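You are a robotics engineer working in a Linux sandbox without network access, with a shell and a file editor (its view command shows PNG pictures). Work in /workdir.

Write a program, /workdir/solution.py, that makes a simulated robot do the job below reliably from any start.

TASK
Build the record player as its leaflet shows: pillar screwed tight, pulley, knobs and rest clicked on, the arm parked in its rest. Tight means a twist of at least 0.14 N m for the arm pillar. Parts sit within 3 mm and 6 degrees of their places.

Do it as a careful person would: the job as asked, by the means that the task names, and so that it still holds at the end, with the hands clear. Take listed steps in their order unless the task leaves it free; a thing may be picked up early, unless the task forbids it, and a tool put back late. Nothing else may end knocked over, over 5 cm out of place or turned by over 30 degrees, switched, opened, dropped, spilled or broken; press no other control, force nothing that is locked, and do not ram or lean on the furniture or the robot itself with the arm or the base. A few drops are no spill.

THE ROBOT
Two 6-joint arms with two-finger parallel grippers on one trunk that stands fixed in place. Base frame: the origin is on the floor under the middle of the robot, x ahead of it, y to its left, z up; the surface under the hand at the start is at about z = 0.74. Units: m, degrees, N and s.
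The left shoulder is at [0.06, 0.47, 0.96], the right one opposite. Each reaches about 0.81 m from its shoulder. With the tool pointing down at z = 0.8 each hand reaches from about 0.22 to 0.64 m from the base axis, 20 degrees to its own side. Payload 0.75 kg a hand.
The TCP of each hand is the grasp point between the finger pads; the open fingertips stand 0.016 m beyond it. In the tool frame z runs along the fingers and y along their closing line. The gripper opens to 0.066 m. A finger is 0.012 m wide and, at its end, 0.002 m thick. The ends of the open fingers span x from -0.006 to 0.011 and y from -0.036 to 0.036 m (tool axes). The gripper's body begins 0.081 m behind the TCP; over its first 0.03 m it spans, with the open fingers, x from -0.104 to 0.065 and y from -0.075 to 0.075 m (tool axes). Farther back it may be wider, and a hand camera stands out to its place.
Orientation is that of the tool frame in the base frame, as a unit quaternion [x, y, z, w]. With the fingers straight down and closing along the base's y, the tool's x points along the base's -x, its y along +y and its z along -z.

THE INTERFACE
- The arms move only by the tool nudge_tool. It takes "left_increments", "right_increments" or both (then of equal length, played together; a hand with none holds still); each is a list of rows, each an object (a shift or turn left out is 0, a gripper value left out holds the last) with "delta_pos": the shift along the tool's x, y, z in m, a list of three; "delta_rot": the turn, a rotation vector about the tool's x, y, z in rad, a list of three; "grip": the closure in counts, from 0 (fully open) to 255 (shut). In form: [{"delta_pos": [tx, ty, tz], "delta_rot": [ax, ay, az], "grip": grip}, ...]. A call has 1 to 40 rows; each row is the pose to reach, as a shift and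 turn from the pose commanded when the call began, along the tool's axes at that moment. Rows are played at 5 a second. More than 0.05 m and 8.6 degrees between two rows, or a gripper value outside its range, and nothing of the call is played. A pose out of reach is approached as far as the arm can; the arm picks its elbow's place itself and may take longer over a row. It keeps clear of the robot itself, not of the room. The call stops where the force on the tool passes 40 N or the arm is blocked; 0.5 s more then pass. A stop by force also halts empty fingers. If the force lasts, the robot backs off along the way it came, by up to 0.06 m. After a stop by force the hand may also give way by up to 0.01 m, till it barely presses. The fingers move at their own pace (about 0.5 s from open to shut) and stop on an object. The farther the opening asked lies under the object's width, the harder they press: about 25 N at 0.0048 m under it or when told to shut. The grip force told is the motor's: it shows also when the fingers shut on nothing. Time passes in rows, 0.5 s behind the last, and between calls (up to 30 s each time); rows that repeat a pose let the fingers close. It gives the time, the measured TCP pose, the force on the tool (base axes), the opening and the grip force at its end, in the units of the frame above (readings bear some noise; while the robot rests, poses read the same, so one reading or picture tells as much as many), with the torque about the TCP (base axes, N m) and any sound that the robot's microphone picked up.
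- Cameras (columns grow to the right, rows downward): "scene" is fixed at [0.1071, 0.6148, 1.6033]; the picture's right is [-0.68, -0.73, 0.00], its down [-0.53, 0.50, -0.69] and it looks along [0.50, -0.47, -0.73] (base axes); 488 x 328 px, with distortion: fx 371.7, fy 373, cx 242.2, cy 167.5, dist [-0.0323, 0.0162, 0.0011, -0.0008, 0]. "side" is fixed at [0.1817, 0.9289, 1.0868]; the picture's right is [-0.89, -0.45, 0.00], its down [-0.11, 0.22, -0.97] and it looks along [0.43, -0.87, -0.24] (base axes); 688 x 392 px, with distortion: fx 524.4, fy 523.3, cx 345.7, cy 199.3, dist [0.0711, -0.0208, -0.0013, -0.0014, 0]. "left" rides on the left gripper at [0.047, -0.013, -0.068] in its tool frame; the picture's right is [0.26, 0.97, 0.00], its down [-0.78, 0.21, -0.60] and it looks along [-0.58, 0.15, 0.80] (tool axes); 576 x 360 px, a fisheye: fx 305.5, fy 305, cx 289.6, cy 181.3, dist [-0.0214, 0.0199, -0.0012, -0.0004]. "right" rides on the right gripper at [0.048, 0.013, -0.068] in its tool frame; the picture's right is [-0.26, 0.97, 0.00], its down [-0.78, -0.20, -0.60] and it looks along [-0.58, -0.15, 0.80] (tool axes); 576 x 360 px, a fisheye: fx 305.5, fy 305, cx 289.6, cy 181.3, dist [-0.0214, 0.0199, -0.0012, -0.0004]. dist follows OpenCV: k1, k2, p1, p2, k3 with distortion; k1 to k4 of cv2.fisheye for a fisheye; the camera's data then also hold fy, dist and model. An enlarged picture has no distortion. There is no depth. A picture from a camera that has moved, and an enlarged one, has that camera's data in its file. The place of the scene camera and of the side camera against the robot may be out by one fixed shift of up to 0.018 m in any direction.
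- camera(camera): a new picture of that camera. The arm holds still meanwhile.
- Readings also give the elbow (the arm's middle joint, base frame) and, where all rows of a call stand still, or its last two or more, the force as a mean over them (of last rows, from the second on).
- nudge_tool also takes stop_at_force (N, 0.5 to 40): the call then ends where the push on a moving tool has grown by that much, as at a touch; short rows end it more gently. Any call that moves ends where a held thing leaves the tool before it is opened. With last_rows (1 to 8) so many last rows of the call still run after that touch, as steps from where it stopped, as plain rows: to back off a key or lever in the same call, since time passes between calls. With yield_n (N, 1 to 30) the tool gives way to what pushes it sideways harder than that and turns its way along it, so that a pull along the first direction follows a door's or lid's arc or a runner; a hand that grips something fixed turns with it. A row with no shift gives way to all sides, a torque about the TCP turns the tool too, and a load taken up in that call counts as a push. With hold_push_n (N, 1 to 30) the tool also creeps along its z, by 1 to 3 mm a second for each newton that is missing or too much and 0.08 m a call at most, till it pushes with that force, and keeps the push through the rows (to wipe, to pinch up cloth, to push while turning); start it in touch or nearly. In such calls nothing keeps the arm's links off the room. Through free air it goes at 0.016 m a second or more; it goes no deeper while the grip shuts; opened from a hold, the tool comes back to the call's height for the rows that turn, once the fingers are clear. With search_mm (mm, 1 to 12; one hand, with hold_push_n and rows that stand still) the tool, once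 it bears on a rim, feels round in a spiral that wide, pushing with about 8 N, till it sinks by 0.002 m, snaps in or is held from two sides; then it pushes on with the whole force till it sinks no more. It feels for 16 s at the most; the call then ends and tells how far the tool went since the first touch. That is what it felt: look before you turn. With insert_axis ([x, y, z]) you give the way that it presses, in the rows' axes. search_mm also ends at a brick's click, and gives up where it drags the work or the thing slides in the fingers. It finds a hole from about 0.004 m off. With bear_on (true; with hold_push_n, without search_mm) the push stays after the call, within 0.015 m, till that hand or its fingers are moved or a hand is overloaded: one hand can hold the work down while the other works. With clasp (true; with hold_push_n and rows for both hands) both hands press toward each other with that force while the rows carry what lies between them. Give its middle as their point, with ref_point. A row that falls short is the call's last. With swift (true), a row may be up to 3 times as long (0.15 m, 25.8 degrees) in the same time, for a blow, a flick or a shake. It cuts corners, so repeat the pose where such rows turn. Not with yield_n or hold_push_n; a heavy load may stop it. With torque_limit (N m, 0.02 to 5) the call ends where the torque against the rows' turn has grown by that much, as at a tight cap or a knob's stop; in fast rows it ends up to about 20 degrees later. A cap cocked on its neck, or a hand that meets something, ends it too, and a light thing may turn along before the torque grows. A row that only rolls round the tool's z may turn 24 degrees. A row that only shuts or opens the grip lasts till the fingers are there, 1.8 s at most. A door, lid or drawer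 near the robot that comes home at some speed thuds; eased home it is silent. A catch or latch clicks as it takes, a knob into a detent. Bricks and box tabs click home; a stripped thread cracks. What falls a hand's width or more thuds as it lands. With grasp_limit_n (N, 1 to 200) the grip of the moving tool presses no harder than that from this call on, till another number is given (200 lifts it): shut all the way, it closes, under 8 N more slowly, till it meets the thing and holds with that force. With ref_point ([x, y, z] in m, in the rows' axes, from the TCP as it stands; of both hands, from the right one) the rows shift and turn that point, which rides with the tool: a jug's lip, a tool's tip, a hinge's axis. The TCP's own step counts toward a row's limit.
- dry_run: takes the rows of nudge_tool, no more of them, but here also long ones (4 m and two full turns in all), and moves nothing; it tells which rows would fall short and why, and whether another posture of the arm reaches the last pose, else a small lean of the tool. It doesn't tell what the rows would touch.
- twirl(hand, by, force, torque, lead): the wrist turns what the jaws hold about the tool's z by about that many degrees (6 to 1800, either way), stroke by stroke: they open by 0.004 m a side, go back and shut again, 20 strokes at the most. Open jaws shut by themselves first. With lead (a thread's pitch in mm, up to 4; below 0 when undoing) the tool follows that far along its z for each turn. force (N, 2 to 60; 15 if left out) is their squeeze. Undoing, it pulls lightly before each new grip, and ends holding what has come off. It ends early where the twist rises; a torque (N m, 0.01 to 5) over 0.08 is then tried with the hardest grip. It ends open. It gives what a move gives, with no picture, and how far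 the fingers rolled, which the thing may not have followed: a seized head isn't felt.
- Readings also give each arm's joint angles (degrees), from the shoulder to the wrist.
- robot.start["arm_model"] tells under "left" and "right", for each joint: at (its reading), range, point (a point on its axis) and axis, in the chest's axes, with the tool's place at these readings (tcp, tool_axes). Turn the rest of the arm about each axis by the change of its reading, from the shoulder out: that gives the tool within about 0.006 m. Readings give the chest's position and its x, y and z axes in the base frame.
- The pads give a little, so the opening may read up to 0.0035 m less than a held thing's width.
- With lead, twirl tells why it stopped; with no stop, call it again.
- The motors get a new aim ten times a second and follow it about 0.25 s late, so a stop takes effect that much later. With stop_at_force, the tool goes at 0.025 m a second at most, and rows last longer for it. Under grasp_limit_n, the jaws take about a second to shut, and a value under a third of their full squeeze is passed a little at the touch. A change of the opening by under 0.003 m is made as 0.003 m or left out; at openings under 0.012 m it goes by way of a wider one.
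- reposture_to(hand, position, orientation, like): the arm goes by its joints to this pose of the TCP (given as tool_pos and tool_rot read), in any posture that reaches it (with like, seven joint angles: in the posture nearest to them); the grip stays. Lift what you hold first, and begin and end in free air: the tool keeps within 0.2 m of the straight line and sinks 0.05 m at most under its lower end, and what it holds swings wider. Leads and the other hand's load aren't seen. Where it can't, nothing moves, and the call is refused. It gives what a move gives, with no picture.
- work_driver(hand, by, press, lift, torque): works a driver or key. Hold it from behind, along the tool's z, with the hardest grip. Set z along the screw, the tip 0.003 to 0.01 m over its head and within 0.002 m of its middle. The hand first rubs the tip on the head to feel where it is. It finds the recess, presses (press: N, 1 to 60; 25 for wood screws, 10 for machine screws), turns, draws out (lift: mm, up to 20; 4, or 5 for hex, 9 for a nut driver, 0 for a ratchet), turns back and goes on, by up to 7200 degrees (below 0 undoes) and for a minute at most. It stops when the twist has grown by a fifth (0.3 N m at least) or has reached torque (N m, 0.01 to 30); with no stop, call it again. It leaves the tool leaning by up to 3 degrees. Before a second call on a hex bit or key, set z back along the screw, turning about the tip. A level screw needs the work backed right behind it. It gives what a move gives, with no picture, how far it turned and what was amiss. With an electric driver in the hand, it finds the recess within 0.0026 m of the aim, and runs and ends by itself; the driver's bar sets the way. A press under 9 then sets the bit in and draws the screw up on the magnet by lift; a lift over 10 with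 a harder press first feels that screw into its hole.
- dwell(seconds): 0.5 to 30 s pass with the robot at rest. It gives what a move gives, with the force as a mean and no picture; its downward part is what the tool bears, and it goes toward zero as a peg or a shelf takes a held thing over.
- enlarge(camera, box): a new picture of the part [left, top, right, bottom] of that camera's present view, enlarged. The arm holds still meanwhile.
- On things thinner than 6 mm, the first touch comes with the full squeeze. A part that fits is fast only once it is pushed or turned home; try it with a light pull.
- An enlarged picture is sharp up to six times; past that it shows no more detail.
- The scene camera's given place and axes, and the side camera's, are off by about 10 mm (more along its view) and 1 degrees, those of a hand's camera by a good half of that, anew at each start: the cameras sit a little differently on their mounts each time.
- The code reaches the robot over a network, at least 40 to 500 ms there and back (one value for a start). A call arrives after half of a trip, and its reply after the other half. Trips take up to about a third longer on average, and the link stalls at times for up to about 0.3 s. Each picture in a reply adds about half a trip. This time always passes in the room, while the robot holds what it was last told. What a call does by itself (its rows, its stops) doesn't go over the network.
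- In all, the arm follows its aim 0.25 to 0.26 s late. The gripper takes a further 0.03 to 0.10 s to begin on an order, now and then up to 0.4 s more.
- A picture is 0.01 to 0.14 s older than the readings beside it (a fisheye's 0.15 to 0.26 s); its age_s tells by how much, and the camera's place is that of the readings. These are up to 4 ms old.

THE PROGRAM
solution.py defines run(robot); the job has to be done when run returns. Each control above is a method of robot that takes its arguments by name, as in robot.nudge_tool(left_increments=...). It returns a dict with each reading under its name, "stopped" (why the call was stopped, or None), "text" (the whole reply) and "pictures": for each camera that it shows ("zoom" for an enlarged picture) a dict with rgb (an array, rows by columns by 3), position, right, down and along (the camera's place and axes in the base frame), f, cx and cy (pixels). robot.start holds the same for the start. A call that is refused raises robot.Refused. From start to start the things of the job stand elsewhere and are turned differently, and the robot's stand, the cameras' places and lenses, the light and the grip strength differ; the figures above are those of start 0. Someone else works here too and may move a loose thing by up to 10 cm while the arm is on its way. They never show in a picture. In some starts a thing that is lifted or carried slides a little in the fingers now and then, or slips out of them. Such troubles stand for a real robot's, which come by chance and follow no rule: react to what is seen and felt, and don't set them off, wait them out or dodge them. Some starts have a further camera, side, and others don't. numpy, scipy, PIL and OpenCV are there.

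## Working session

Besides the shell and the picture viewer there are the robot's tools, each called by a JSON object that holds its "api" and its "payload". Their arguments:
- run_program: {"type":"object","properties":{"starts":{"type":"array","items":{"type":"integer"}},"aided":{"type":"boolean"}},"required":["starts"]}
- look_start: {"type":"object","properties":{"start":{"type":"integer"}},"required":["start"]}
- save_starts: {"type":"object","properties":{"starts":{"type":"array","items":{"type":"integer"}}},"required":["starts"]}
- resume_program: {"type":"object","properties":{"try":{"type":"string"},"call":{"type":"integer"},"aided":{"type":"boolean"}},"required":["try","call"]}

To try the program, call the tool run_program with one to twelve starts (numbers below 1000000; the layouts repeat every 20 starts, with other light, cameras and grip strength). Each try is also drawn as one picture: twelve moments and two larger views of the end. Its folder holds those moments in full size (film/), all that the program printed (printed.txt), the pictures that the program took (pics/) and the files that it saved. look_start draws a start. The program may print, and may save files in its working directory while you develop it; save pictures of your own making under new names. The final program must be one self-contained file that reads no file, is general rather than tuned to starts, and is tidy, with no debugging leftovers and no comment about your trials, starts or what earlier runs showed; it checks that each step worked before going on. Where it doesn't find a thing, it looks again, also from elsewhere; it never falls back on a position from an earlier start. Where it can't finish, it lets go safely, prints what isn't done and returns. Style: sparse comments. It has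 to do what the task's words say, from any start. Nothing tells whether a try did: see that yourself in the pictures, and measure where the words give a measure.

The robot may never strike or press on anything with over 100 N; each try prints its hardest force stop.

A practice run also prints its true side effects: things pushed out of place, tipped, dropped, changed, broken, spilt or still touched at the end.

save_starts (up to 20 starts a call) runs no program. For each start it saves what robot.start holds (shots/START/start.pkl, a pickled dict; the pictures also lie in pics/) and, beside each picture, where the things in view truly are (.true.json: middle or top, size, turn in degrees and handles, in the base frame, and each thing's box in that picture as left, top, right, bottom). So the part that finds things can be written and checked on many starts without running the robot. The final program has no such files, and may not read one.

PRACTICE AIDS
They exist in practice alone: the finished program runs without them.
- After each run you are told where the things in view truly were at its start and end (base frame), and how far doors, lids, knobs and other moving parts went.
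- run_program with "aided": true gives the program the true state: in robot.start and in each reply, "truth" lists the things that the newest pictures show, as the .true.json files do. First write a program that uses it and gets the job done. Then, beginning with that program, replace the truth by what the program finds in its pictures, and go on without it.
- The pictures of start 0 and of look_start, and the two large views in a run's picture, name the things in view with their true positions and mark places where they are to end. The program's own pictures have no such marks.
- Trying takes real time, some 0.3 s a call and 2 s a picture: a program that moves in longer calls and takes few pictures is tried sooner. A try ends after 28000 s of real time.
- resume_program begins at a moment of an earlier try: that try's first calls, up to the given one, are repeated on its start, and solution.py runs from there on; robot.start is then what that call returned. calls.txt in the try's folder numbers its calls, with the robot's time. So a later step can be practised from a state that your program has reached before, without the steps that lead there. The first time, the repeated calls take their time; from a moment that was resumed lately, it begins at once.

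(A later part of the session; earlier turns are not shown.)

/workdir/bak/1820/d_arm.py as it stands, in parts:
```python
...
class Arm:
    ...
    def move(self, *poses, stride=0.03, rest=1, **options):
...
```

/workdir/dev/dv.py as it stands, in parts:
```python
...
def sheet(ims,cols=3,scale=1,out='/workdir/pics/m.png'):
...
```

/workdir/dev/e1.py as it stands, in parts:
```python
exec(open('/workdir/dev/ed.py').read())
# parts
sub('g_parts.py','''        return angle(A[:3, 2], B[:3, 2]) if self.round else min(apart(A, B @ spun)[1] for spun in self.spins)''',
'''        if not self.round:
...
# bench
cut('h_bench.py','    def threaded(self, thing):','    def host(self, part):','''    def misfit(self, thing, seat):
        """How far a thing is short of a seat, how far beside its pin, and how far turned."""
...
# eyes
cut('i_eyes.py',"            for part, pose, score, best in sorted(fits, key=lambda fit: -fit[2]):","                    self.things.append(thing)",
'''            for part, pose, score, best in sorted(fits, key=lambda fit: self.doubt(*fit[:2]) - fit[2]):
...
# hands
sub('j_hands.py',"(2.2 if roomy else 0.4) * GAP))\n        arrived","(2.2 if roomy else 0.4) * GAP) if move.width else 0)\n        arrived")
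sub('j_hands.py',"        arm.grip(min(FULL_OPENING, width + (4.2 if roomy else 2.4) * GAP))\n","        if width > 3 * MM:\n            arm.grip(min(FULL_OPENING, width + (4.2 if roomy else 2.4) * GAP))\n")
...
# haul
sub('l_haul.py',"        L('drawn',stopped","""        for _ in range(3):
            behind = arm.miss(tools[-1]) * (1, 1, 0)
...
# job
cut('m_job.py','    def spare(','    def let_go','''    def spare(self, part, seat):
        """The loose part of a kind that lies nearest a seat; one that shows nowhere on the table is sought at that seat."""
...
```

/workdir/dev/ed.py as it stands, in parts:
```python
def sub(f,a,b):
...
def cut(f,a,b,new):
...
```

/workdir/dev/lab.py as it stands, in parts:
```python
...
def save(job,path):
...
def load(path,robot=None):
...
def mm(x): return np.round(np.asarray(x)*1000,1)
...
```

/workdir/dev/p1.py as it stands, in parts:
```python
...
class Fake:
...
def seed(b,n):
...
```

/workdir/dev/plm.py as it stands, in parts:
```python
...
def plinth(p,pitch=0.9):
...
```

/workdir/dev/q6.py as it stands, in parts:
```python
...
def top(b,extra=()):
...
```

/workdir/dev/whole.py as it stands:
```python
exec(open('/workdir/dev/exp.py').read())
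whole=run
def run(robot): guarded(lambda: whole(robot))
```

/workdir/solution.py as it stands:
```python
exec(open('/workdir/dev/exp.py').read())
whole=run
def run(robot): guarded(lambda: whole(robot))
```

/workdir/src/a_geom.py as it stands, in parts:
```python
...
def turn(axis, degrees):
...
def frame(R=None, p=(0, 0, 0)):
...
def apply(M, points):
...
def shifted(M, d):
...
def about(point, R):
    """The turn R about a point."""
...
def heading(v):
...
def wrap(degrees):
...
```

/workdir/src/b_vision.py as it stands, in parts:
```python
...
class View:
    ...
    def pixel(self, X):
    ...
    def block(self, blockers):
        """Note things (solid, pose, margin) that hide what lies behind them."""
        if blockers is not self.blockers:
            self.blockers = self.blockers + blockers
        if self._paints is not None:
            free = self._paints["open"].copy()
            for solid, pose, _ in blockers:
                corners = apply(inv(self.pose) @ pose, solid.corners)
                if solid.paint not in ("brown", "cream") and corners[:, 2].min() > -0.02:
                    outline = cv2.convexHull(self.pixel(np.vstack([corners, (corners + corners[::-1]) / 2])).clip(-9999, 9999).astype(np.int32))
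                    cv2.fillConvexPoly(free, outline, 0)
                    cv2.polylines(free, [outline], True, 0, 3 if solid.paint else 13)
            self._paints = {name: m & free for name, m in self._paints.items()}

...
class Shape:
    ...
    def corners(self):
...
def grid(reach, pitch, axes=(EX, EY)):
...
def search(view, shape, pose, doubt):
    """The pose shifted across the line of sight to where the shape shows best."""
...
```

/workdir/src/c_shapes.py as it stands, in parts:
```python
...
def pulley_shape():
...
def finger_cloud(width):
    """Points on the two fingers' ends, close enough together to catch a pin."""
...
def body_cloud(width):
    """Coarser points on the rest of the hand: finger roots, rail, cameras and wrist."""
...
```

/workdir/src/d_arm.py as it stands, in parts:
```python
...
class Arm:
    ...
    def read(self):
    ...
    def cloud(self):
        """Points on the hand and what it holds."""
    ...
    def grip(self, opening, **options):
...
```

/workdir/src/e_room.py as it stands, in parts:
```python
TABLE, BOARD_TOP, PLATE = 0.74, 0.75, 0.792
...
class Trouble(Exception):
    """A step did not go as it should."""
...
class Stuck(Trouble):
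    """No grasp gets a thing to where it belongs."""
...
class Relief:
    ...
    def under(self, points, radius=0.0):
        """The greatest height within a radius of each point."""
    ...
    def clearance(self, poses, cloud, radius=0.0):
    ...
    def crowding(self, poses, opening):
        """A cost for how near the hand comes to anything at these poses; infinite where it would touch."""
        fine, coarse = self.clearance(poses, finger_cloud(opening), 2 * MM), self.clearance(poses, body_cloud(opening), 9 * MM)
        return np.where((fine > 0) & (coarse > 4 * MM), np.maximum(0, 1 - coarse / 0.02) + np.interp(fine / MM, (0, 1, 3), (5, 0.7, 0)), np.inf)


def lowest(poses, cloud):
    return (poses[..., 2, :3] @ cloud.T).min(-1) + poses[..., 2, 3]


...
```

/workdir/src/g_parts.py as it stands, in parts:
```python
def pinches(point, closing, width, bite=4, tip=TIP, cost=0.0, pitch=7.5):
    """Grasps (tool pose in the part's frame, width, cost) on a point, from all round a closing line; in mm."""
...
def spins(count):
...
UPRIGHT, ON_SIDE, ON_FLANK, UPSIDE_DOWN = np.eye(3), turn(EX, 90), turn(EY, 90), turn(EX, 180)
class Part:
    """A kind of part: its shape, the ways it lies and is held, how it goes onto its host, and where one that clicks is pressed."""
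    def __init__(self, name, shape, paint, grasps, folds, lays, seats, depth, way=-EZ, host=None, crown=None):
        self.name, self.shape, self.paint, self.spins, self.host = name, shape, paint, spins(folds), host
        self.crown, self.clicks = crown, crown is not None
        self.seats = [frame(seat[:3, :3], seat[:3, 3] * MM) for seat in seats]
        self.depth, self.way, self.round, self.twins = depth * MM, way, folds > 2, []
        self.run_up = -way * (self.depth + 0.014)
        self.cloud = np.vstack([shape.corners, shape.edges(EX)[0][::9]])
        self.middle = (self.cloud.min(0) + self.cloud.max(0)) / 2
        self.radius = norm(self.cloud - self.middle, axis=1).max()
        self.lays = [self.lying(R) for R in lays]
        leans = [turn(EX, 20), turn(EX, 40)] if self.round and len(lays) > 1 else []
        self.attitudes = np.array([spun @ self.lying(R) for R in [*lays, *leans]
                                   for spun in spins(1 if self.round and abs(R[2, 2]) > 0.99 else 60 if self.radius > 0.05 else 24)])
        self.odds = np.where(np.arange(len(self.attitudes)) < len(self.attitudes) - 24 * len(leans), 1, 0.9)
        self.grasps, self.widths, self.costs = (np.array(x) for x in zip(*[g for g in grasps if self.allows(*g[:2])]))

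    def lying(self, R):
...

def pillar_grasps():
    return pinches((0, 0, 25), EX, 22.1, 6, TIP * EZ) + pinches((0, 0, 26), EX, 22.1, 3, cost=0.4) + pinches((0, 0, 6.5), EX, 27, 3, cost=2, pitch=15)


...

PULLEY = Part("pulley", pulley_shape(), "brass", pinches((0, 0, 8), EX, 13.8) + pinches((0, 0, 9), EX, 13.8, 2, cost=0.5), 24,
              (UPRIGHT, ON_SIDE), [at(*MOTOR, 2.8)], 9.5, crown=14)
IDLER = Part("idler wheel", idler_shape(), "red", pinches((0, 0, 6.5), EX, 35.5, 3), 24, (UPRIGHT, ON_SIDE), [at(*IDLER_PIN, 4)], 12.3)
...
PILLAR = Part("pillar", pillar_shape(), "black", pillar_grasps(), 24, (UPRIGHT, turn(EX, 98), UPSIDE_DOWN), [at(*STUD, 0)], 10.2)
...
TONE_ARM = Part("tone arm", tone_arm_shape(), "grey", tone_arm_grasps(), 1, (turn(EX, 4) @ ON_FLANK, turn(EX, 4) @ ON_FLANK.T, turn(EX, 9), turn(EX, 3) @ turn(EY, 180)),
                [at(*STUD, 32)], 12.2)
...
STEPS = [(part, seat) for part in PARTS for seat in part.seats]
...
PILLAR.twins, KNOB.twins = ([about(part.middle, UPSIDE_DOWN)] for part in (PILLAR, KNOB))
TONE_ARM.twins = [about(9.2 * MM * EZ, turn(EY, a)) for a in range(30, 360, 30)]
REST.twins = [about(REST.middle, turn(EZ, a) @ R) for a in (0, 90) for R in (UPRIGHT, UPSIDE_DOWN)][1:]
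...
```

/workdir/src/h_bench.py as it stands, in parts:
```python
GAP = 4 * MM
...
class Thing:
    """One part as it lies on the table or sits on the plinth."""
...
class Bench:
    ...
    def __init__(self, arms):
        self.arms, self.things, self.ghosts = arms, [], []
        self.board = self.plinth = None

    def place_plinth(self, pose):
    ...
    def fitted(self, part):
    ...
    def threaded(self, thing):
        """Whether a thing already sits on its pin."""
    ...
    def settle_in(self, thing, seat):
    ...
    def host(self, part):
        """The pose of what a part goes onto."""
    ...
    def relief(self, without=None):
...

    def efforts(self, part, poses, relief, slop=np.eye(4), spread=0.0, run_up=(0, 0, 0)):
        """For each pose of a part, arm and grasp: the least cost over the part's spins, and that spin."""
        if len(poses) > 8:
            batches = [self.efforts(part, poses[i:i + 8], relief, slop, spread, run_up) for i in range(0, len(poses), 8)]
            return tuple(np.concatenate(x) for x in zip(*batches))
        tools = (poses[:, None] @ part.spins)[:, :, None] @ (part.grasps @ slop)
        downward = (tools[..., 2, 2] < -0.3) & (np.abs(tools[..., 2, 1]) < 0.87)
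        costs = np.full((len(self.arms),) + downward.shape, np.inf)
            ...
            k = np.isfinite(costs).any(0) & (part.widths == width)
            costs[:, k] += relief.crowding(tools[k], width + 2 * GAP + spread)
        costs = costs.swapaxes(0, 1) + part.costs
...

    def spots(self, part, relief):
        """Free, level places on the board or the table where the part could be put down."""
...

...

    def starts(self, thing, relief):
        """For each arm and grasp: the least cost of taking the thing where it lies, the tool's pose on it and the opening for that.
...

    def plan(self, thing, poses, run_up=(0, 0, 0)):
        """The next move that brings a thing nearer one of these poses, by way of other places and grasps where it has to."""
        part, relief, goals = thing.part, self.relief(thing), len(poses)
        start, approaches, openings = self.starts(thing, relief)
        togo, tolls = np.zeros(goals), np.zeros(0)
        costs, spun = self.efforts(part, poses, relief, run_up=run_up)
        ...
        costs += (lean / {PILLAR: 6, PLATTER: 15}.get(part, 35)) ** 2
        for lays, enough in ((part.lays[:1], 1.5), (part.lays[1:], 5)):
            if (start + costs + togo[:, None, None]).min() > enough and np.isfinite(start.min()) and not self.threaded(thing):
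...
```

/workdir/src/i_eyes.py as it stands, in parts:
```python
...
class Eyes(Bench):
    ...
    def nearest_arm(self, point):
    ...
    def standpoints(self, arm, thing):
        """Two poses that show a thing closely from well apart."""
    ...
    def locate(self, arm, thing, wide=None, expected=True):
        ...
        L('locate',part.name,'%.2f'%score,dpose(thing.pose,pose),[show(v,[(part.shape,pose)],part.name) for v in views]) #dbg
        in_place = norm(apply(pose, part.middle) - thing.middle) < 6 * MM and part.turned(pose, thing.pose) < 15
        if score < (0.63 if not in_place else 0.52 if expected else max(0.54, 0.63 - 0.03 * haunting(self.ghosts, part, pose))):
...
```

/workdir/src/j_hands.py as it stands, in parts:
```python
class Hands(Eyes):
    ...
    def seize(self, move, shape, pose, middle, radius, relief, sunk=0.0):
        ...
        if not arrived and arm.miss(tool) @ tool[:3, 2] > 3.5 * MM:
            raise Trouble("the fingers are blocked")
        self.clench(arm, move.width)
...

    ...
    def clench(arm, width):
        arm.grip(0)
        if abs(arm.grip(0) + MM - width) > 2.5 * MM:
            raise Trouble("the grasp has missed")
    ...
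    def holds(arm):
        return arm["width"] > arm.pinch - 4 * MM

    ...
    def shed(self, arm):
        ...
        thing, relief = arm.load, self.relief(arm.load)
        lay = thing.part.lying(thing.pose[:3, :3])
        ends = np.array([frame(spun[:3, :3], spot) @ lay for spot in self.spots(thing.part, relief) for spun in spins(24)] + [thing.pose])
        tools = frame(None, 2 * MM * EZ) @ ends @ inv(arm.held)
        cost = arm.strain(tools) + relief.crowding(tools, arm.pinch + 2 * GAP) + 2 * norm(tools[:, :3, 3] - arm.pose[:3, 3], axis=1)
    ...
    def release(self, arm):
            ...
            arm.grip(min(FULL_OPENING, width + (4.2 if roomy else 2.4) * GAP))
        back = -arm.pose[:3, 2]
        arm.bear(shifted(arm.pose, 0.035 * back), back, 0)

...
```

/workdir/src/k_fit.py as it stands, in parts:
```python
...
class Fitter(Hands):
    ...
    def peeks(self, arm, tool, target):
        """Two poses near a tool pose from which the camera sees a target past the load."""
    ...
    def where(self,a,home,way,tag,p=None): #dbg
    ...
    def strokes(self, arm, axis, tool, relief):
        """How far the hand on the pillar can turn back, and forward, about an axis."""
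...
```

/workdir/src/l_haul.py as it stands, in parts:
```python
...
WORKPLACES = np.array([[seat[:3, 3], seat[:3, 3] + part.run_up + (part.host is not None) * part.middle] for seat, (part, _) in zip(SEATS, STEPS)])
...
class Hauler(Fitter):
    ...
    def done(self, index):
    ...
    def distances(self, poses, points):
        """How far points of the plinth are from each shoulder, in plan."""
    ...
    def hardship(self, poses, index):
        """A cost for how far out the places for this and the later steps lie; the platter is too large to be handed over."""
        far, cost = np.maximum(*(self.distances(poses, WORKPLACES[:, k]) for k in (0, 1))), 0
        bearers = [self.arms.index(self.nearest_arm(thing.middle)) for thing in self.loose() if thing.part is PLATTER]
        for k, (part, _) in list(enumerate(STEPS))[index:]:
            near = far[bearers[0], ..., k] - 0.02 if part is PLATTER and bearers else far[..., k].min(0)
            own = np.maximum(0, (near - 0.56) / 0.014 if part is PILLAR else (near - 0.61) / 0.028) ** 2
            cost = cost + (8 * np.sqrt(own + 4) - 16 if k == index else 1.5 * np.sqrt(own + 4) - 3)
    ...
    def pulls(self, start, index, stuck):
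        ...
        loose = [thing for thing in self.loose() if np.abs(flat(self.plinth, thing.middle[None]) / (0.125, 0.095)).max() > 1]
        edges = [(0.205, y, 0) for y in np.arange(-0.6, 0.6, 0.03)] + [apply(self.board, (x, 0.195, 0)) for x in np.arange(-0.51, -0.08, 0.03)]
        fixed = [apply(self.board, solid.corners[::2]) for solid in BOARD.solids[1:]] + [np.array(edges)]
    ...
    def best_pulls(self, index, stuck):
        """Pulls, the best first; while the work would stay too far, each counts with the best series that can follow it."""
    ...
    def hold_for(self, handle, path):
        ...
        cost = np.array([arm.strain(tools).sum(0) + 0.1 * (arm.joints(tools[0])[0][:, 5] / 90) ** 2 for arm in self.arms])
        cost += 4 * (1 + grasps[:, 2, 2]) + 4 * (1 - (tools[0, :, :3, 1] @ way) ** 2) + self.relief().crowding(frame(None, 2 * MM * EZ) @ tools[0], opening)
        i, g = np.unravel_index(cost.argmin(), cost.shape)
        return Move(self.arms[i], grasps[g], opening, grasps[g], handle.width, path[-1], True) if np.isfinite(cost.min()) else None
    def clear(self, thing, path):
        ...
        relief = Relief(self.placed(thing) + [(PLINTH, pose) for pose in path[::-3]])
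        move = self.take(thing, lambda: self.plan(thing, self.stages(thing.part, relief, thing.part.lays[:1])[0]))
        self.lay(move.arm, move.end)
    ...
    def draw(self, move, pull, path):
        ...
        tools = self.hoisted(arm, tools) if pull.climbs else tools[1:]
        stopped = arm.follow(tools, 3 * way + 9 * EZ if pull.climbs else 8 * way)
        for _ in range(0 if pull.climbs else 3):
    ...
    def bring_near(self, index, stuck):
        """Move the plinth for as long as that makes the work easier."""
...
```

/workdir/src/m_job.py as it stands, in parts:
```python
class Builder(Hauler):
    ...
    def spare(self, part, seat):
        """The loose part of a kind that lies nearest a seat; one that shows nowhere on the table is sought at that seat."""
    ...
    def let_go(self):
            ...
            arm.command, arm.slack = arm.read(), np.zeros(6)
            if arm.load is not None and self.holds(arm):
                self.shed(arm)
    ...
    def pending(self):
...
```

View /workdir/pics/m.png

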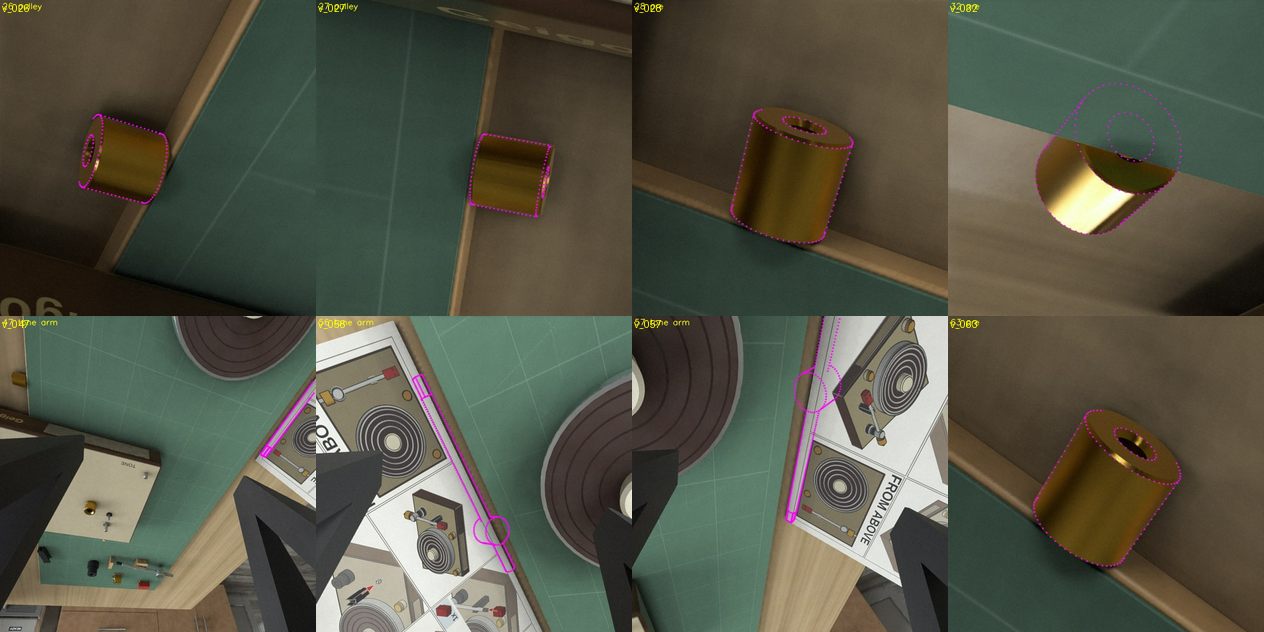

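```bash
cd /workdir && cat > /tmp/e.py <<'E'
exec(open('/workdir/dev/ed.py').read())
# exact clipping of things in the way
cut('b_vision.py','''                if solid.paint not in ("brown", "cream") and corners''','''                    cv2.fillConvexPoly(free''','''                ahead, behind = corners[corners[:, 2] > 0.01, None], corners[corners[:, 2] <= 0.01]
                if solid.paint not in ("brown", "cream") and len(ahead):
                    cuts = ahead + (behind - ahead) * (ahead[..., 2:] - 0.01) / (ahead - behind)[..., 2:]
                    outline = cv2.convexHull(self.pixel(np.vstack([ahead[:, 0], cuts.reshape(-1, 3)])).clip(-3e4, 3e4).astype(np.int32))
''')
# berths
cut('h_bench.py','    def spots(self','    def starts','''    def berths(self, part, relief, lay):
        """Poses in which the part lies one way on free, level ground, turned in every way, near each of some handy places."""
        points = (0.45, 0, 0) + grid(0.5, 0.015)
        points = points[np.abs(points[:, 0] - 0.46) < 0.16]
        points[:, 2] = relief.under(points)
        points = points[relief.under(points, 0.02) < np.minimum(points[:, 2], self.board[2, 3]) + 1.5 * MM]
        wanted = [(0.33, 0), (0.47, 0)] + [(x, side * y) for side in (1, -1) for x, y in ((0.45, 0.15), (0.4, 0.3), (0.52, 0.33))]
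        outline, poses = apply(lay, part.cloud[::len(part.cloud) // 50]), []
        for spun in spins(24)[:24 // len(part.spins) if abs(lay[2, 2]) > 0.99 else 24]:
            places = points[:, None] + apply(spun, outline)
            lowest_ground = np.min([relief.under(places + 0.012 * d).min(1) for d in spins(4)[:, :3, 0]], axis=0)
            free = points[(relief.under(places, 0.02).max(1) < lowest_ground + 3 * MM) & (places[..., 0].min(1) > 0.29)]
            poses += [frame(spun[:3, :3], free[k]) @ lay for k in {norm(free[:, :2] - w, axis=1).argmin() for w in wanted if len(free)}]
        return poses

    def stages(self, part, relief, lays):
        """Poses in which a part can wait for another grasp, and what it costs to use each."""
        found = [(pose, 1.5 + 2 * (part.round and abs(lay[2, 2]) < 0.99) + 0.7 * (lowest(pose, part.cloud) < TABLE + 0.004))
                 for lay in lays for pose in self.berths(part, relief, lay)]
        if part is TONE_ARM and self.fitted(PILLAR) and lays is part.waits[0]:
            poses = self.plinth @ part.seats[0] @ spins(24)
            found += [(pose, 1.5) for pose in poses[relief.clearance(poses, part.cloud[part.cloud[:, 1] < -0.02], 4 * MM) > 3 * MM]]
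        return np.array([pose for pose, _ in found]).reshape(-1, 4, 4), np.array([cost for _, cost in found])

''')
sub('h_bench.py','for lays, enough in ((part.lays[:1], 1.5), (part.lays[1:], 5)):','for lays, enough in zip(part.waits, (1.5, 5)):')
sub('h_bench.py','''        start, approaches, openings = self.starts(thing, relief)
''','''        if not goals:
            raise Stuck(thing)
        start, approaches, openings = self.starts(thing, relief)
''')
sub('g_parts.py','''        self.lays = [self.lying(R) for R in lays]
''','''        self.waits = [self.lying(R) for R in lays[:1]], [self.lying(R) for R in lays[1:]]
''')
sub('g_parts.py','TONE_ARM.twins = [','''TONE_ARM.waits = TONE_ARM.waits[0] + TONE_ARM.waits[1][:1], TONE_ARM.waits[1][2:]
TONE_ARM.twins = [''')
sub('l_haul.py','self.stages(thing.part, relief, thing.part.lays[:1])[0]','self.stages(thing.part, relief, thing.part.waits[0])[0]')
cut('j_hands.py','        lay = thing.part.lying','        tools = frame(None, 2','''        ends = np.array(self.berths(thing.part, relief, thing.part.lying(thing.pose[:3, :3])) + [thing.pose])
        ends = (ends[:, None] @ thing.part.spins).reshape(-1, 4, 4)
''')
# too near
sub('l_haul.py','''        bearers = [''','''        close = np.maximum(0, (0.29 - poses[..., 0, :3] @ WORKPLACES[:, 0].T - poses[..., 0, 3:]) / 0.025) ** 2
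        bearers = [''')
sub('l_haul.py','(near - 0.61) / 0.028) ** 2','(near - 0.61) / 0.028) ** 2 + close[..., k]')
sub('l_haul.py','edges = [(0.205, y, 0)','edges = [(0.215, y, 0)')
sub('l_haul.py','if pull.climbs else 8 * way)','if pull.climbs else 5 * way)')
# grip tolerance, retreat, flops
sub('j_hands.py','if abs(arm.grip(0) + MM - width) > 2.5 * MM:','if not -4.5 * MM < arm.grip(0) - width < 1.6 * MM:')
sub('j_hands.py','arm.pinch - 4 * MM','arm.pinch - 5 * MM')
sub('j_hands.py','''            raise Trouble("the fingers are blocked")''','''            self.flops.append(tool)
            self.retreat(arm)
            raise Trouble("the fingers are blocked")''')
sub('j_hands.py','''        back = -arm.pose[:3, 2]
''','''        self.retreat(arm)

    @staticmethod
    def retreat(arm):
        back = -arm.pose[:3, 2]
''')
sub('h_bench.py','self.arms, self.things, self.ghosts = arms, [], []','self.arms, self.things, self.ghosts, self.flops = arms, [], [], []')
sub('h_bench.py','relief.crowding(tools[k], width + 2 * GAP + spread)','relief.crowding(tools[k], width + 2 * GAP + spread) + self.qualms(tools[k])')
sub('h_bench.py','    def efforts(self','''    def qualms(self, tools):
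        """A cost for tool poses like those at which a grasp has failed."""
        return sum(4 * (norm(tools[..., :3, 3] - flop[:3, 3], axis=-1) < 0.02) * np.exp(6 * ((tools[..., :3, :3] * flop[:3, :3]).sum((-1, -2)) - 3)) for flop in self.flops)

    def efforts(self''')
sub('l_haul.py','@ tools[0], opening)','@ tools[0], opening)\n        cost += self.qualms(tools[0])')
cut('e_room.py','        fine, coarse = self.clearance','def lowest','''        fine, wide = (self.clearance(poses, finger_cloud(opening), radius) for radius in (2 * MM, 5 * MM))
        coarse = self.clearance(poses, body_cloud(opening), 9 * MM)
        cost = np.maximum(0, 1 - coarse / 0.02) + np.interp(fine / MM, (0, 1, 3), (5, 0.7, 0)) + 1.5 * (wide < 0)
        return np.where((fine > 0) & (coarse > 4 * MM), cost, np.inf)


''')
sub('g_parts.py','PULLEY = Part("pulley", pulley_shape(), "brass", pinches((0, 0, 8), EX, 13.8) + pinches((0, 0, 9), EX, 13.8, 2, cost=0.5), 24,\n              (UPRIGHT, ON_SIDE),','PULLEY = Part("pulley", pulley_shape(), "brass", pulley_grasps(), 24, (UPRIGHT, ON_SIDE),')
sub('g_parts.py','def pillar_grasps','''def pulley_grasps():
    return [g for z, bite, cost, pitch in ((8, 4, 0, 7.5), (9, 2, 0.5, 7.5), (3, 3, 0.8, 15), (11, 3, 0.8, 15)) for g in pinches((0, 0, z), EX, 13.8, bite, cost=cost, pitch=pitch)]


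def pillar_grasps''')
# never carry off what is on its pin
sub('m_job.py','if arm.load is not None and self.holds(arm):','if arm.load is not None and self.holds(arm) and not self.threaded(Thing(arm.load.part, arm.pose @ arm.held)):')
# finds must lie on something
sub('i_eyes.py','''        in_place =''','''        score -= 0.15 * (self.relief(thing).clearance(pose, part.cloud, 4 * MM) > 0.012 or lowest(pose, part.cloud) < TABLE - 0.012)
        in_place =''')
E
python /tmp/e.py; grep -n "\.lays\|spots(" src/*.py; cat > dev/p3.py <<'E'
"""python dev/p3.py trials layouts... : plan whole jobs offline with noise"""
exec(open('/workdir/dev/p1.py').read().split("if __name__")[0])
import re
out=[]
def L(*a): out.append(' '.join(map(str,a)))
def checkpoint(*a): pass
def print_(*a): pass
class Sim(Builder):
    def draw(s,move,pull,path):
        d=path[-1][:3,3]-path[0][:3,3]; k=s.rng.normal(1.03,0.12)
        if pull.climbs: k=s.rng.uniform(0.4,1)
        yaw=wrap(heading(path[-1][:3,0])-heading(path[0][:3,0]))
        s.place_plinth(about(path[0][:3,3]+d*k,turn(EZ,yaw*k+s.rng.normal(0,2.5)))@shifted(path[0],d*k+s.rng.normal(0,0.003,3)*(1,1,0))); s.active=move.arm; s.txt+='^' if pull.climbs else '<'; return True
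    def take(s,t,plan):
        s.cur=t; s.standpoints(s.nearest_arm(t.middle),t); m=plan(); s.standpoints(m.arm,t); s.txt+=m.arm.side[0]
        m.arm.load,m.arm.held,m.arm.pinch=t,inv(m.grasp),m.width
        c=[float(x) for x in re.search(r'cost (\S+) (\S+) ',out[-1]).groups()]
        if max(c)>3.5: s.txt+='(%.0f)'%max(c)
        return m
    def lay(s,arm,end): s.cur.pose=about(end[:3,3],turn(EZ,s.rng.normal(0,2)))@shifted(end,s.rng.normal(0,0.001,3)*(1,1,0)); arm.load=None
    def mount(s,arm,seat):
        t=s.cur; part=t.part; host=s.host(part); mouth=seat[:3,3]-part.way*part.depth
        s.peeks(arm,host@frame(seat[:3,:3],mouth)@inv(arm.held),apply(host,seat[:3,3] if part is TONE_ARM else mouth))
        if part is PILLAR:
            k=sum(s.strokes(arm,s.plinth@seat,s.plinth@seat@inv(arm.held),s.relief(t)))
            if k<200: s.txt+='(stroke %d)'%k
            if k<30: raise Trouble('no stroke')
        t.pose=host@seat; arm.load=None; return True
    def inspect(s,arm,t,seat,w=0): s.standpoints(arm,t); s.settle_in(t,seat); return True
def trial(n,k):
    b=Sim(Fake()); b.rng=rng=np.random.default_rng(n*100+k); seed(b,n); b.txt=''; t0=time.process_time()
    sh=about(np.array((0.5,0,0)),turn(EZ,rng.normal(0,0.4)))@frame(None,rng.normal(0,0.005,3)*(1,1,0))
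    b.plinth,b.board=sh@b.plinth,sh@b.board
    for t in b.things: t.pose=sh@t.pose
    for i,(part,seat) in enumerate(STEPS):
        stuck=[]
        if rng.random()<0.1:
            t=b.spare(part,seat); R=b.relief(t)
            for _ in range(30):
                p=about(t.middle,turn(EZ,rng.uniform(-60,60))); p=shifted(p@t.pose,turn(EZ,rng.uniform(0,360))@EX*rng.uniform(0.03,0.1))
                if abs(R.clearance(p,t.part.cloud,0.008))<0.004 and apply(p,t.part.middle)[0]<0.72: t.pose=p; b.txt+='~'; break
        for tries in range(5):
            try: b.bring_near(i,stuck); b.fit(b.spare(part,seat),seat); break
            except Trouble as e:
                for a in b.arms: a.load=None
                b.txt+='!%s!'%str(e)[-14:]; stuck+=[e.thing] if isinstance(e,Stuck) else []
        else:
            b.txt+=' FAILED'; save(b,f'/tmp/fail_{n}_{k}.pkl'); break
        b.txt+=' '
    print(n,k,b.txt,'|',mm(b.plinth[:2,3]).round(),'%.0f'%heading(b.plinth[:3,0]),'%.0fs'%(time.process_time()-t0),flush=True)
if __name__=='__main__':
    lo,hi=map(int,sys.argv[1].split(':'))
    for n in map(int,sys.argv[2:]):
        for k in range(lo,hi): trial(n,k)
E
(timeout 570 python dev/p3.py 0:2 0 1 2 3 4 5 6 7 8 9 > /tmp/a.txt 2>&1 &  timeout 570 python dev/p3.py 0:2 10 11 12 13 14 15 16 17 18 19 > /tmp/b.txt 2>&1; wait); cat /tmp/a.txt /tmp/b.txt | cut -c1-200
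```

```text
0 0 <<l l l l l rl r r r rl  | [464. 106.] -153 9s
0 1 <<l l l l l rl r r r rl  | [467. 110.] -156 9s
1 0 <l l l l l r r(4)rr r(5)r r r  | [444. -21.] -174 14s
1 1 <l l l l ~l r r(4)rr r(5)r r r  | [437. -26.] -172 14s
2 0 <<<r ~l ll l <l rr rr r r r  | [381. -64.] -166 8s
2 1 <<<r lr ll l ~l rr rr r ~r ~r  | [364. -91.] -172 10s
3 0 l<l l l l ~ll r rr r r rr  | [464. -37.] -98 8s
3 1 l<l l l l l r rr r r ~r  | [467. -46.] -99 7s
4 0 <<l l l ll l r rrr r r r  | [441. -69.] -119 12s
4 1 <<<l l l ll l r rrr ~rr r r  | [394. -48.] -172 13s
5 0 <<l l l l l rll rr rl ~rr r  | [399.  11.] 16 18s
5 1 <<l l l l ll rll rr rl rr r  | [384.   7.] 15 18s
6 0 l l ll l l ~ll rl ll rl r  | [411. 146.] -4 15s
6 1 l l ll l l rl rl ll rl rl  | [410. 151.] -4 15s
7 0 <<l(4) ~l l l l r rr r ~r r  | [417. -55.] -147 10s
7 1 <<l(4) l l l l r ~rr r r r  | [410. -54.] -143 11s
8 0 <<l l l l l ~rl r r rr r  | [372.  37.] -5 11s
8 1 <l l l l l rll ~r r r r  | [379. -15.] 5 11s
9 0 l l l l l rl rr rl rl r  | [428.  66.] -4 14s
9 1 l l l ~l l rl rr rl rl r  | [430.  61.] -4 14s
10 0 <l l l l l r rr r r r  | [446. -18.] -88 10s
10 1 ~<<l l l l l r rrr r ~r r  | [454. -41.] -92 11s
11 0 <l l l <l l ~<ll ll ~ll rl ~rl  | [467. 235.] -93 14s
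11 1 <l l l <l l <ll ll rl rl rl  | [457. 219.] -89 13s
12 0 ^^^^<<<l ~l ~l l l ~rr rr r r r  | [444. -74.] -67 9s
12 1 ^^^^l^<<l ~l l l l <r rr r r ~r  | [412. -79.] -62 9s
13 0 <<l l <l l l r rr ~r r r  | [373.  -4.] 162 7s
13 1 <<<l l l l ~ll r rr r r ~r  | [374. -21.] 179 9s
14 0 <<<l l ~l l l rll ~rrr rl r r  | [361.  10.] -4 16s
14 1 <<<l ~l l l l rll r(4)r rl ~r r  | [365.  -4.] 1 15s
15 0 l<<<<l l l l l r ~rrr r r ~r  | [392.   3.] -89 11s
15 1 l<<<l l l l l r rr r r r  | [448.   3.] -115 11s
16 0 ~<<l l l l <l <<rl r(4)l ~ll ~rl rl  | [461. 234.] -98 15s
16 1 <<l l l l l <r ~r(4)rr r ~r r  | [443.  31.] -130 10s
17 0 ~<^r^lrr^<<l <l lr lr l(4) ~lr r rr r r  | [ 401. -128.] 11 19s
17 1 <r^<lrr^<<l <l ~lr lr l <lr ~r rr r r  | [ 356. -120.] 3 20s
18 0 l l ~l l l <r rrr r r rr  | [479. -48.] -98 11s
18 1 l ~l l l ~l <r rrr r r rr  | [481. -52.] -98 11s
19 0 lr lr <l l l rr rrr r r r  | [408. -37.] -172 13s
19 1 lr lr <l l l rr rrr r r r  | [416. -47.] -171 13s
```

```bash
cd /workdir && python - <<'E'
s=open('dev/p3.py').read()
s=s.replace("b=Sim(Fake()); b.rng=rng=np.random.default_rng(n*100+k); seed(b,n);","b=Sim(Fake()); b.rng=rng=np.random.default_rng(zlib.crc32(str((n,k)).encode())); b=real(b,n) if isinstance(n,str) else (seed(b,n),b)[1];")
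s=s.replace("def trial(","""import zlib
def real(b,n):
    d,_,c=n.partition('@'); d=glob.glob('/workdir/runs/'+d.replace('_','_start'))[0]
    c=c or re.search(r'CK surveyed call (\\d+)',open(d+'/log.txt').read())[1]
    o=load(f'{d}/ck_{c}.pkl',Fake()); b.things,b.board,b.plinth=o.things,o.board,o.plinth
    for a,x in zip(b.arms,o.arms): a.offsets=x.offsets
    return b
def trial(""")
s=s.replace("        stuck=[]\n","        stuck=[]\n        if b.done(i): continue\n")
s=s.replace("for n in map(int,sys.argv[2:]):","for n in [int(a) if a.isdigit() else a for a in sys.argv[2:]]:")
open('dev/p3.py','w').write(s)
E
(timeout 570 python dev/p3.py 0:1 030_121@603 030_108@208 030_137@80 030_121 030_108 030_137 030_132 030_136 030_104 030_106 030_107 029_101 029_102 > /tmp/a.txt 2>&1 &  timeout 570 python dev/p3.py 0:2 029_113 029_114 029_115 029_117 024_91 024_99 024_98 024_89 024_84 > /tmp/b.txt 2>&1; wait); cat /tmp/a.txt /tmp/b.txt | cut -c1-200
```

```text
030_121@603 0 rrr r r  | [443. -21.] -167 6s
030_108@208 0 <<l l l rll rr r r r  | [380.  12.] 3 11s
030_137@80 0 r^llr^<<<l l l l ~ll ~<l rl ~rll rl r  | [430. 105.] -11 24s
030_121 0 <<<l l l ~l ~l ~r rrr rrr r r  | [374. -43.] -176 16s
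030_108 0 <<l l l l l rll rr r r r  | [366.   5.] -7 12s
030_137 0 <r^<lr^<<<l l l ~l l <l rl rl rl <rl  | [428. 140.] -2 22s
030_132 0 ~^^^^^<<<l l l l ~l r rrr r r r  | [426. -80.] -63 11s
030_136 0 <<<l l l l l rr rrr r r ~r  | [450.  46.] -134 11s
030_104 0 <<<l l l ll ~ll r rrr rr r r  | [366. -51.] -111 14s
030_106 0 ~l l ll ~l l rl rl ll rl ~rl  | [404. 154.] -1 12s
030_107 0 <<ll l l l ~l r rr r r rr  | [439. -37.] -167 11s
029_101 0 <l l l l l r rrr rrr r r  | [441. -31.] -174 14s
029_102 0 <<<r lr l l l rrr rr r r r  | [378. -89.] -166 11s
029_113 0 <<<l l l l l r rr rr r r  | [383.  -4.] 165 9s
029_113 1 <<<l l l l l r rr ~rl r r  | [385. -12.] 171 9s
029_114 0 <<<l l l l l rll rrr rl r r  | [365.  -9.] 1 16s
029_114 1 <<l l l l l ~<rl rr rl rl r  | [426.  37.] 10 17s
029_115 0 l<<<l l l l l r rr r ~r r  | [456.  34.] -116 10s
029_115 1 r(4)<<<l l l l l r rr rr r r  | [429.  24.] -112 14s
029_117 0 <r^lrr^<<<l l l l l <l r r(4)l !balance weight!!balance weight!!balance weight!!balance weight!!balance weight! FAILED | [420.  34.] 14 26s
029_117 1 <r^llr^^<<l <l l l l <l rr r(5)l rl r  | [407.  68.] -16 21s
024_91 0 <<l(4) l l l l <<<l ll rl rl rl  | [462. 221.] -88 10s
024_91 1 <<l(5) l l l l <l ll rl rl rl  | [473. 237.] -98 15s
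024_99 0 lr lr <l l l rrr rrr r r r  | [417. -38.] -166 14s
024_99 1 lr lr <l l l rrr rrr r r r  | [421. -31.] -170 17s
024_98 0 ~l <<l l l l lllr lr llr r rr  | [456. -56.] -83 20s
024_98 1 l <l ~l l l lllr lr llr r rr  | [447. -35.] -86 21s
024_89 0 l l l l l rl ~!e the arm rest!!e the arm rest!!e the arm rest!!e the arm rest!!e the arm rest! FAILED | [440.  71.] -3 7s
024_89 1 ~l l l l ~l <rl r(5)l rll rl r  | [436. 138.] -13 18s
024_84 0 <<<l l l ll ll ~rrr r r(4)r r r  | [371. -64.] -112 15s
024_84 1 <<l l l ll l rrr r rr r r  | [439. -76.] -120 15s
```

```bash
cd /workdir && cat > dev/q17.py <<'E'
exec(open('/workdir/dev/q6.py').read().split("if __name__=='__main__':\n    b=load")[0])
exec(open('/workdir/dev/p3.py').read().split('\n',2)[2].split("if __name__")[0])
ims=[]
for f in sys.argv[1:]:
    b=load(f,Fake()); i=b.pending()[0]; part,seat=STEPS[i]; t=b.spare(part,seat); R=b.relief(t)
    st=b.starts(t,R)[0]; g=b.efforts(part,(b.host(part)@seat)[None],R,run_up=b.host(part)[:3,:3]@part.run_up)[0]
    print(part.name,mm(t.middle),'start',st.min(1),'goal',g.min((0,2)),'far',b.distances(b.plinth,WORKPLACES[i]).round(3).tolist(),'hard %.1f'%b.hardship(b.plinth,i),[('%.1f'%p.gain,mm(p.handle.point)[:2].tolist()) for p in b.best_pulls(i,[t])[:3]])
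    ims.append(top(b))
sheet(ims,2,0.6)
E
python dev/q17.py /tmp/fail_029_117_0.pkl /tmp/fail_024_89_0.pkl
```

```text
balance weight [ 560.6 -384.4  762. ] start [  inf 0.003] goal [0.021   inf] far [[0.551, 0.518], [0.724, 0.752]] hard 0.8 [('-0.6', [-39.8, 5.0]), ('-0.7', [-39.8, 5.0]), ('-0.8', [-39.8, 5.0])]
arm rest [ 701.5 -116.4  755.8] start [inf inf] goal [0.206 0.709] far [[0.626, 0.626], [0.69, 0.689]] hard 2.0 [('0.3', [-39.8, 5.0]), ('0.0', [-39.8, 5.0]), ('0.0', [-39.8, 5.0])]
```

View /workdir/pics/m.png

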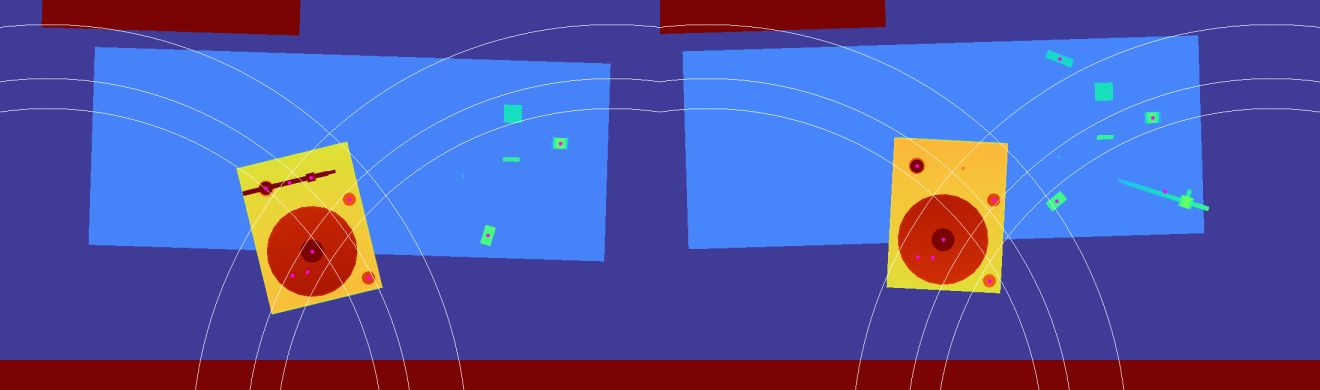

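```bash
cd /workdir && ls && wc -l src/* && cat build.py && cat sm.sh lg.sh
```

```text
bak
build.py
dev
lg.sh
mont.py
pics
runs
shots
sm.sh
solution.py
src
start0
tab.py
    88 src/a_geom.py
   362 src/b_vision.py
   175 src/c_shapes.py
   250 src/d_arm.py
   122 src/e_room.py
    81 src/f_calib.py
   130 src/g_parts.py
   163 src/h_bench.py
     5 src/header.txt
   234 src/i_eyes.py
   114 src/j_hands.py
   211 src/k_fit.py
   167 src/l_haul.py
    95 src/m_job.py
  2197 total
"""python build.py [dev] : write solution.py"""
import glob,re,sys,shutil
if 'dev' in sys.argv: shutil.copy('dev/whole.py','solution.py'); sys.exit()
parts=[]
for f in sorted(glob.glob('src/[a-m]_*.py')):
    s=''.join(l for l in open(f) if not l.rstrip().endswith('#dbg'))
    parts.append(s.strip('\n'))
s='\n\n\n'.join(parts)+'\n'
s=s.replace('    finish(builder)\n\n\ndef finish(builder):\n','')
s=re.sub(r'\n\n\n+(    (def |@))',r'\n\n\1',s); s=re.sub(r'\n{4,}','\n\n\n',s)
s=open('src/header.txt').read()+s
compile(s,'solution.py','exec'); open('solution.py','w').write(s); print(len(s.splitlines()),'lines')
#!/bin/bash
# sm.sh run starts... : troubles and ends
r=$1; shift
for s in "$@"; do echo "=== $s"; grep -E "^== CK STEP|TROUBLE|^END|CRASH|Error" runs/${r}_start$s/log.txt | sed -E 's/ +/ /g; s/== CK STEP ([0-9]) .* call ([0-9]+) t ([0-9]+).*/[\1@\2]/; s/!! TROUBLE [0-9None]+ (.*) call ([0-9]+) .*line ([0-9]+), in (.*)/!\1 @\2 (\4);/' | cut -c1-130 | tr '\n' ' '; echo; done
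#!/bin/bash
# lg.sh run start [tail]
grep -vE "^     feed|^(left|right) [0-9] met|^  File|^    +[~^a-z]|Traceback|^  push|^ion" runs/$1_start$2/log.txt | sed -E 's/ +/ /g; s/\[ /[/g; s/ \]/]/g; s/stopped in row ([0-9]+) \([a-z]+ hand\): (.{22})[^;]*;[a-z ]* one/STOP r\1 \2/' | cut -c1-170 | tail -n ${3:-12}
```

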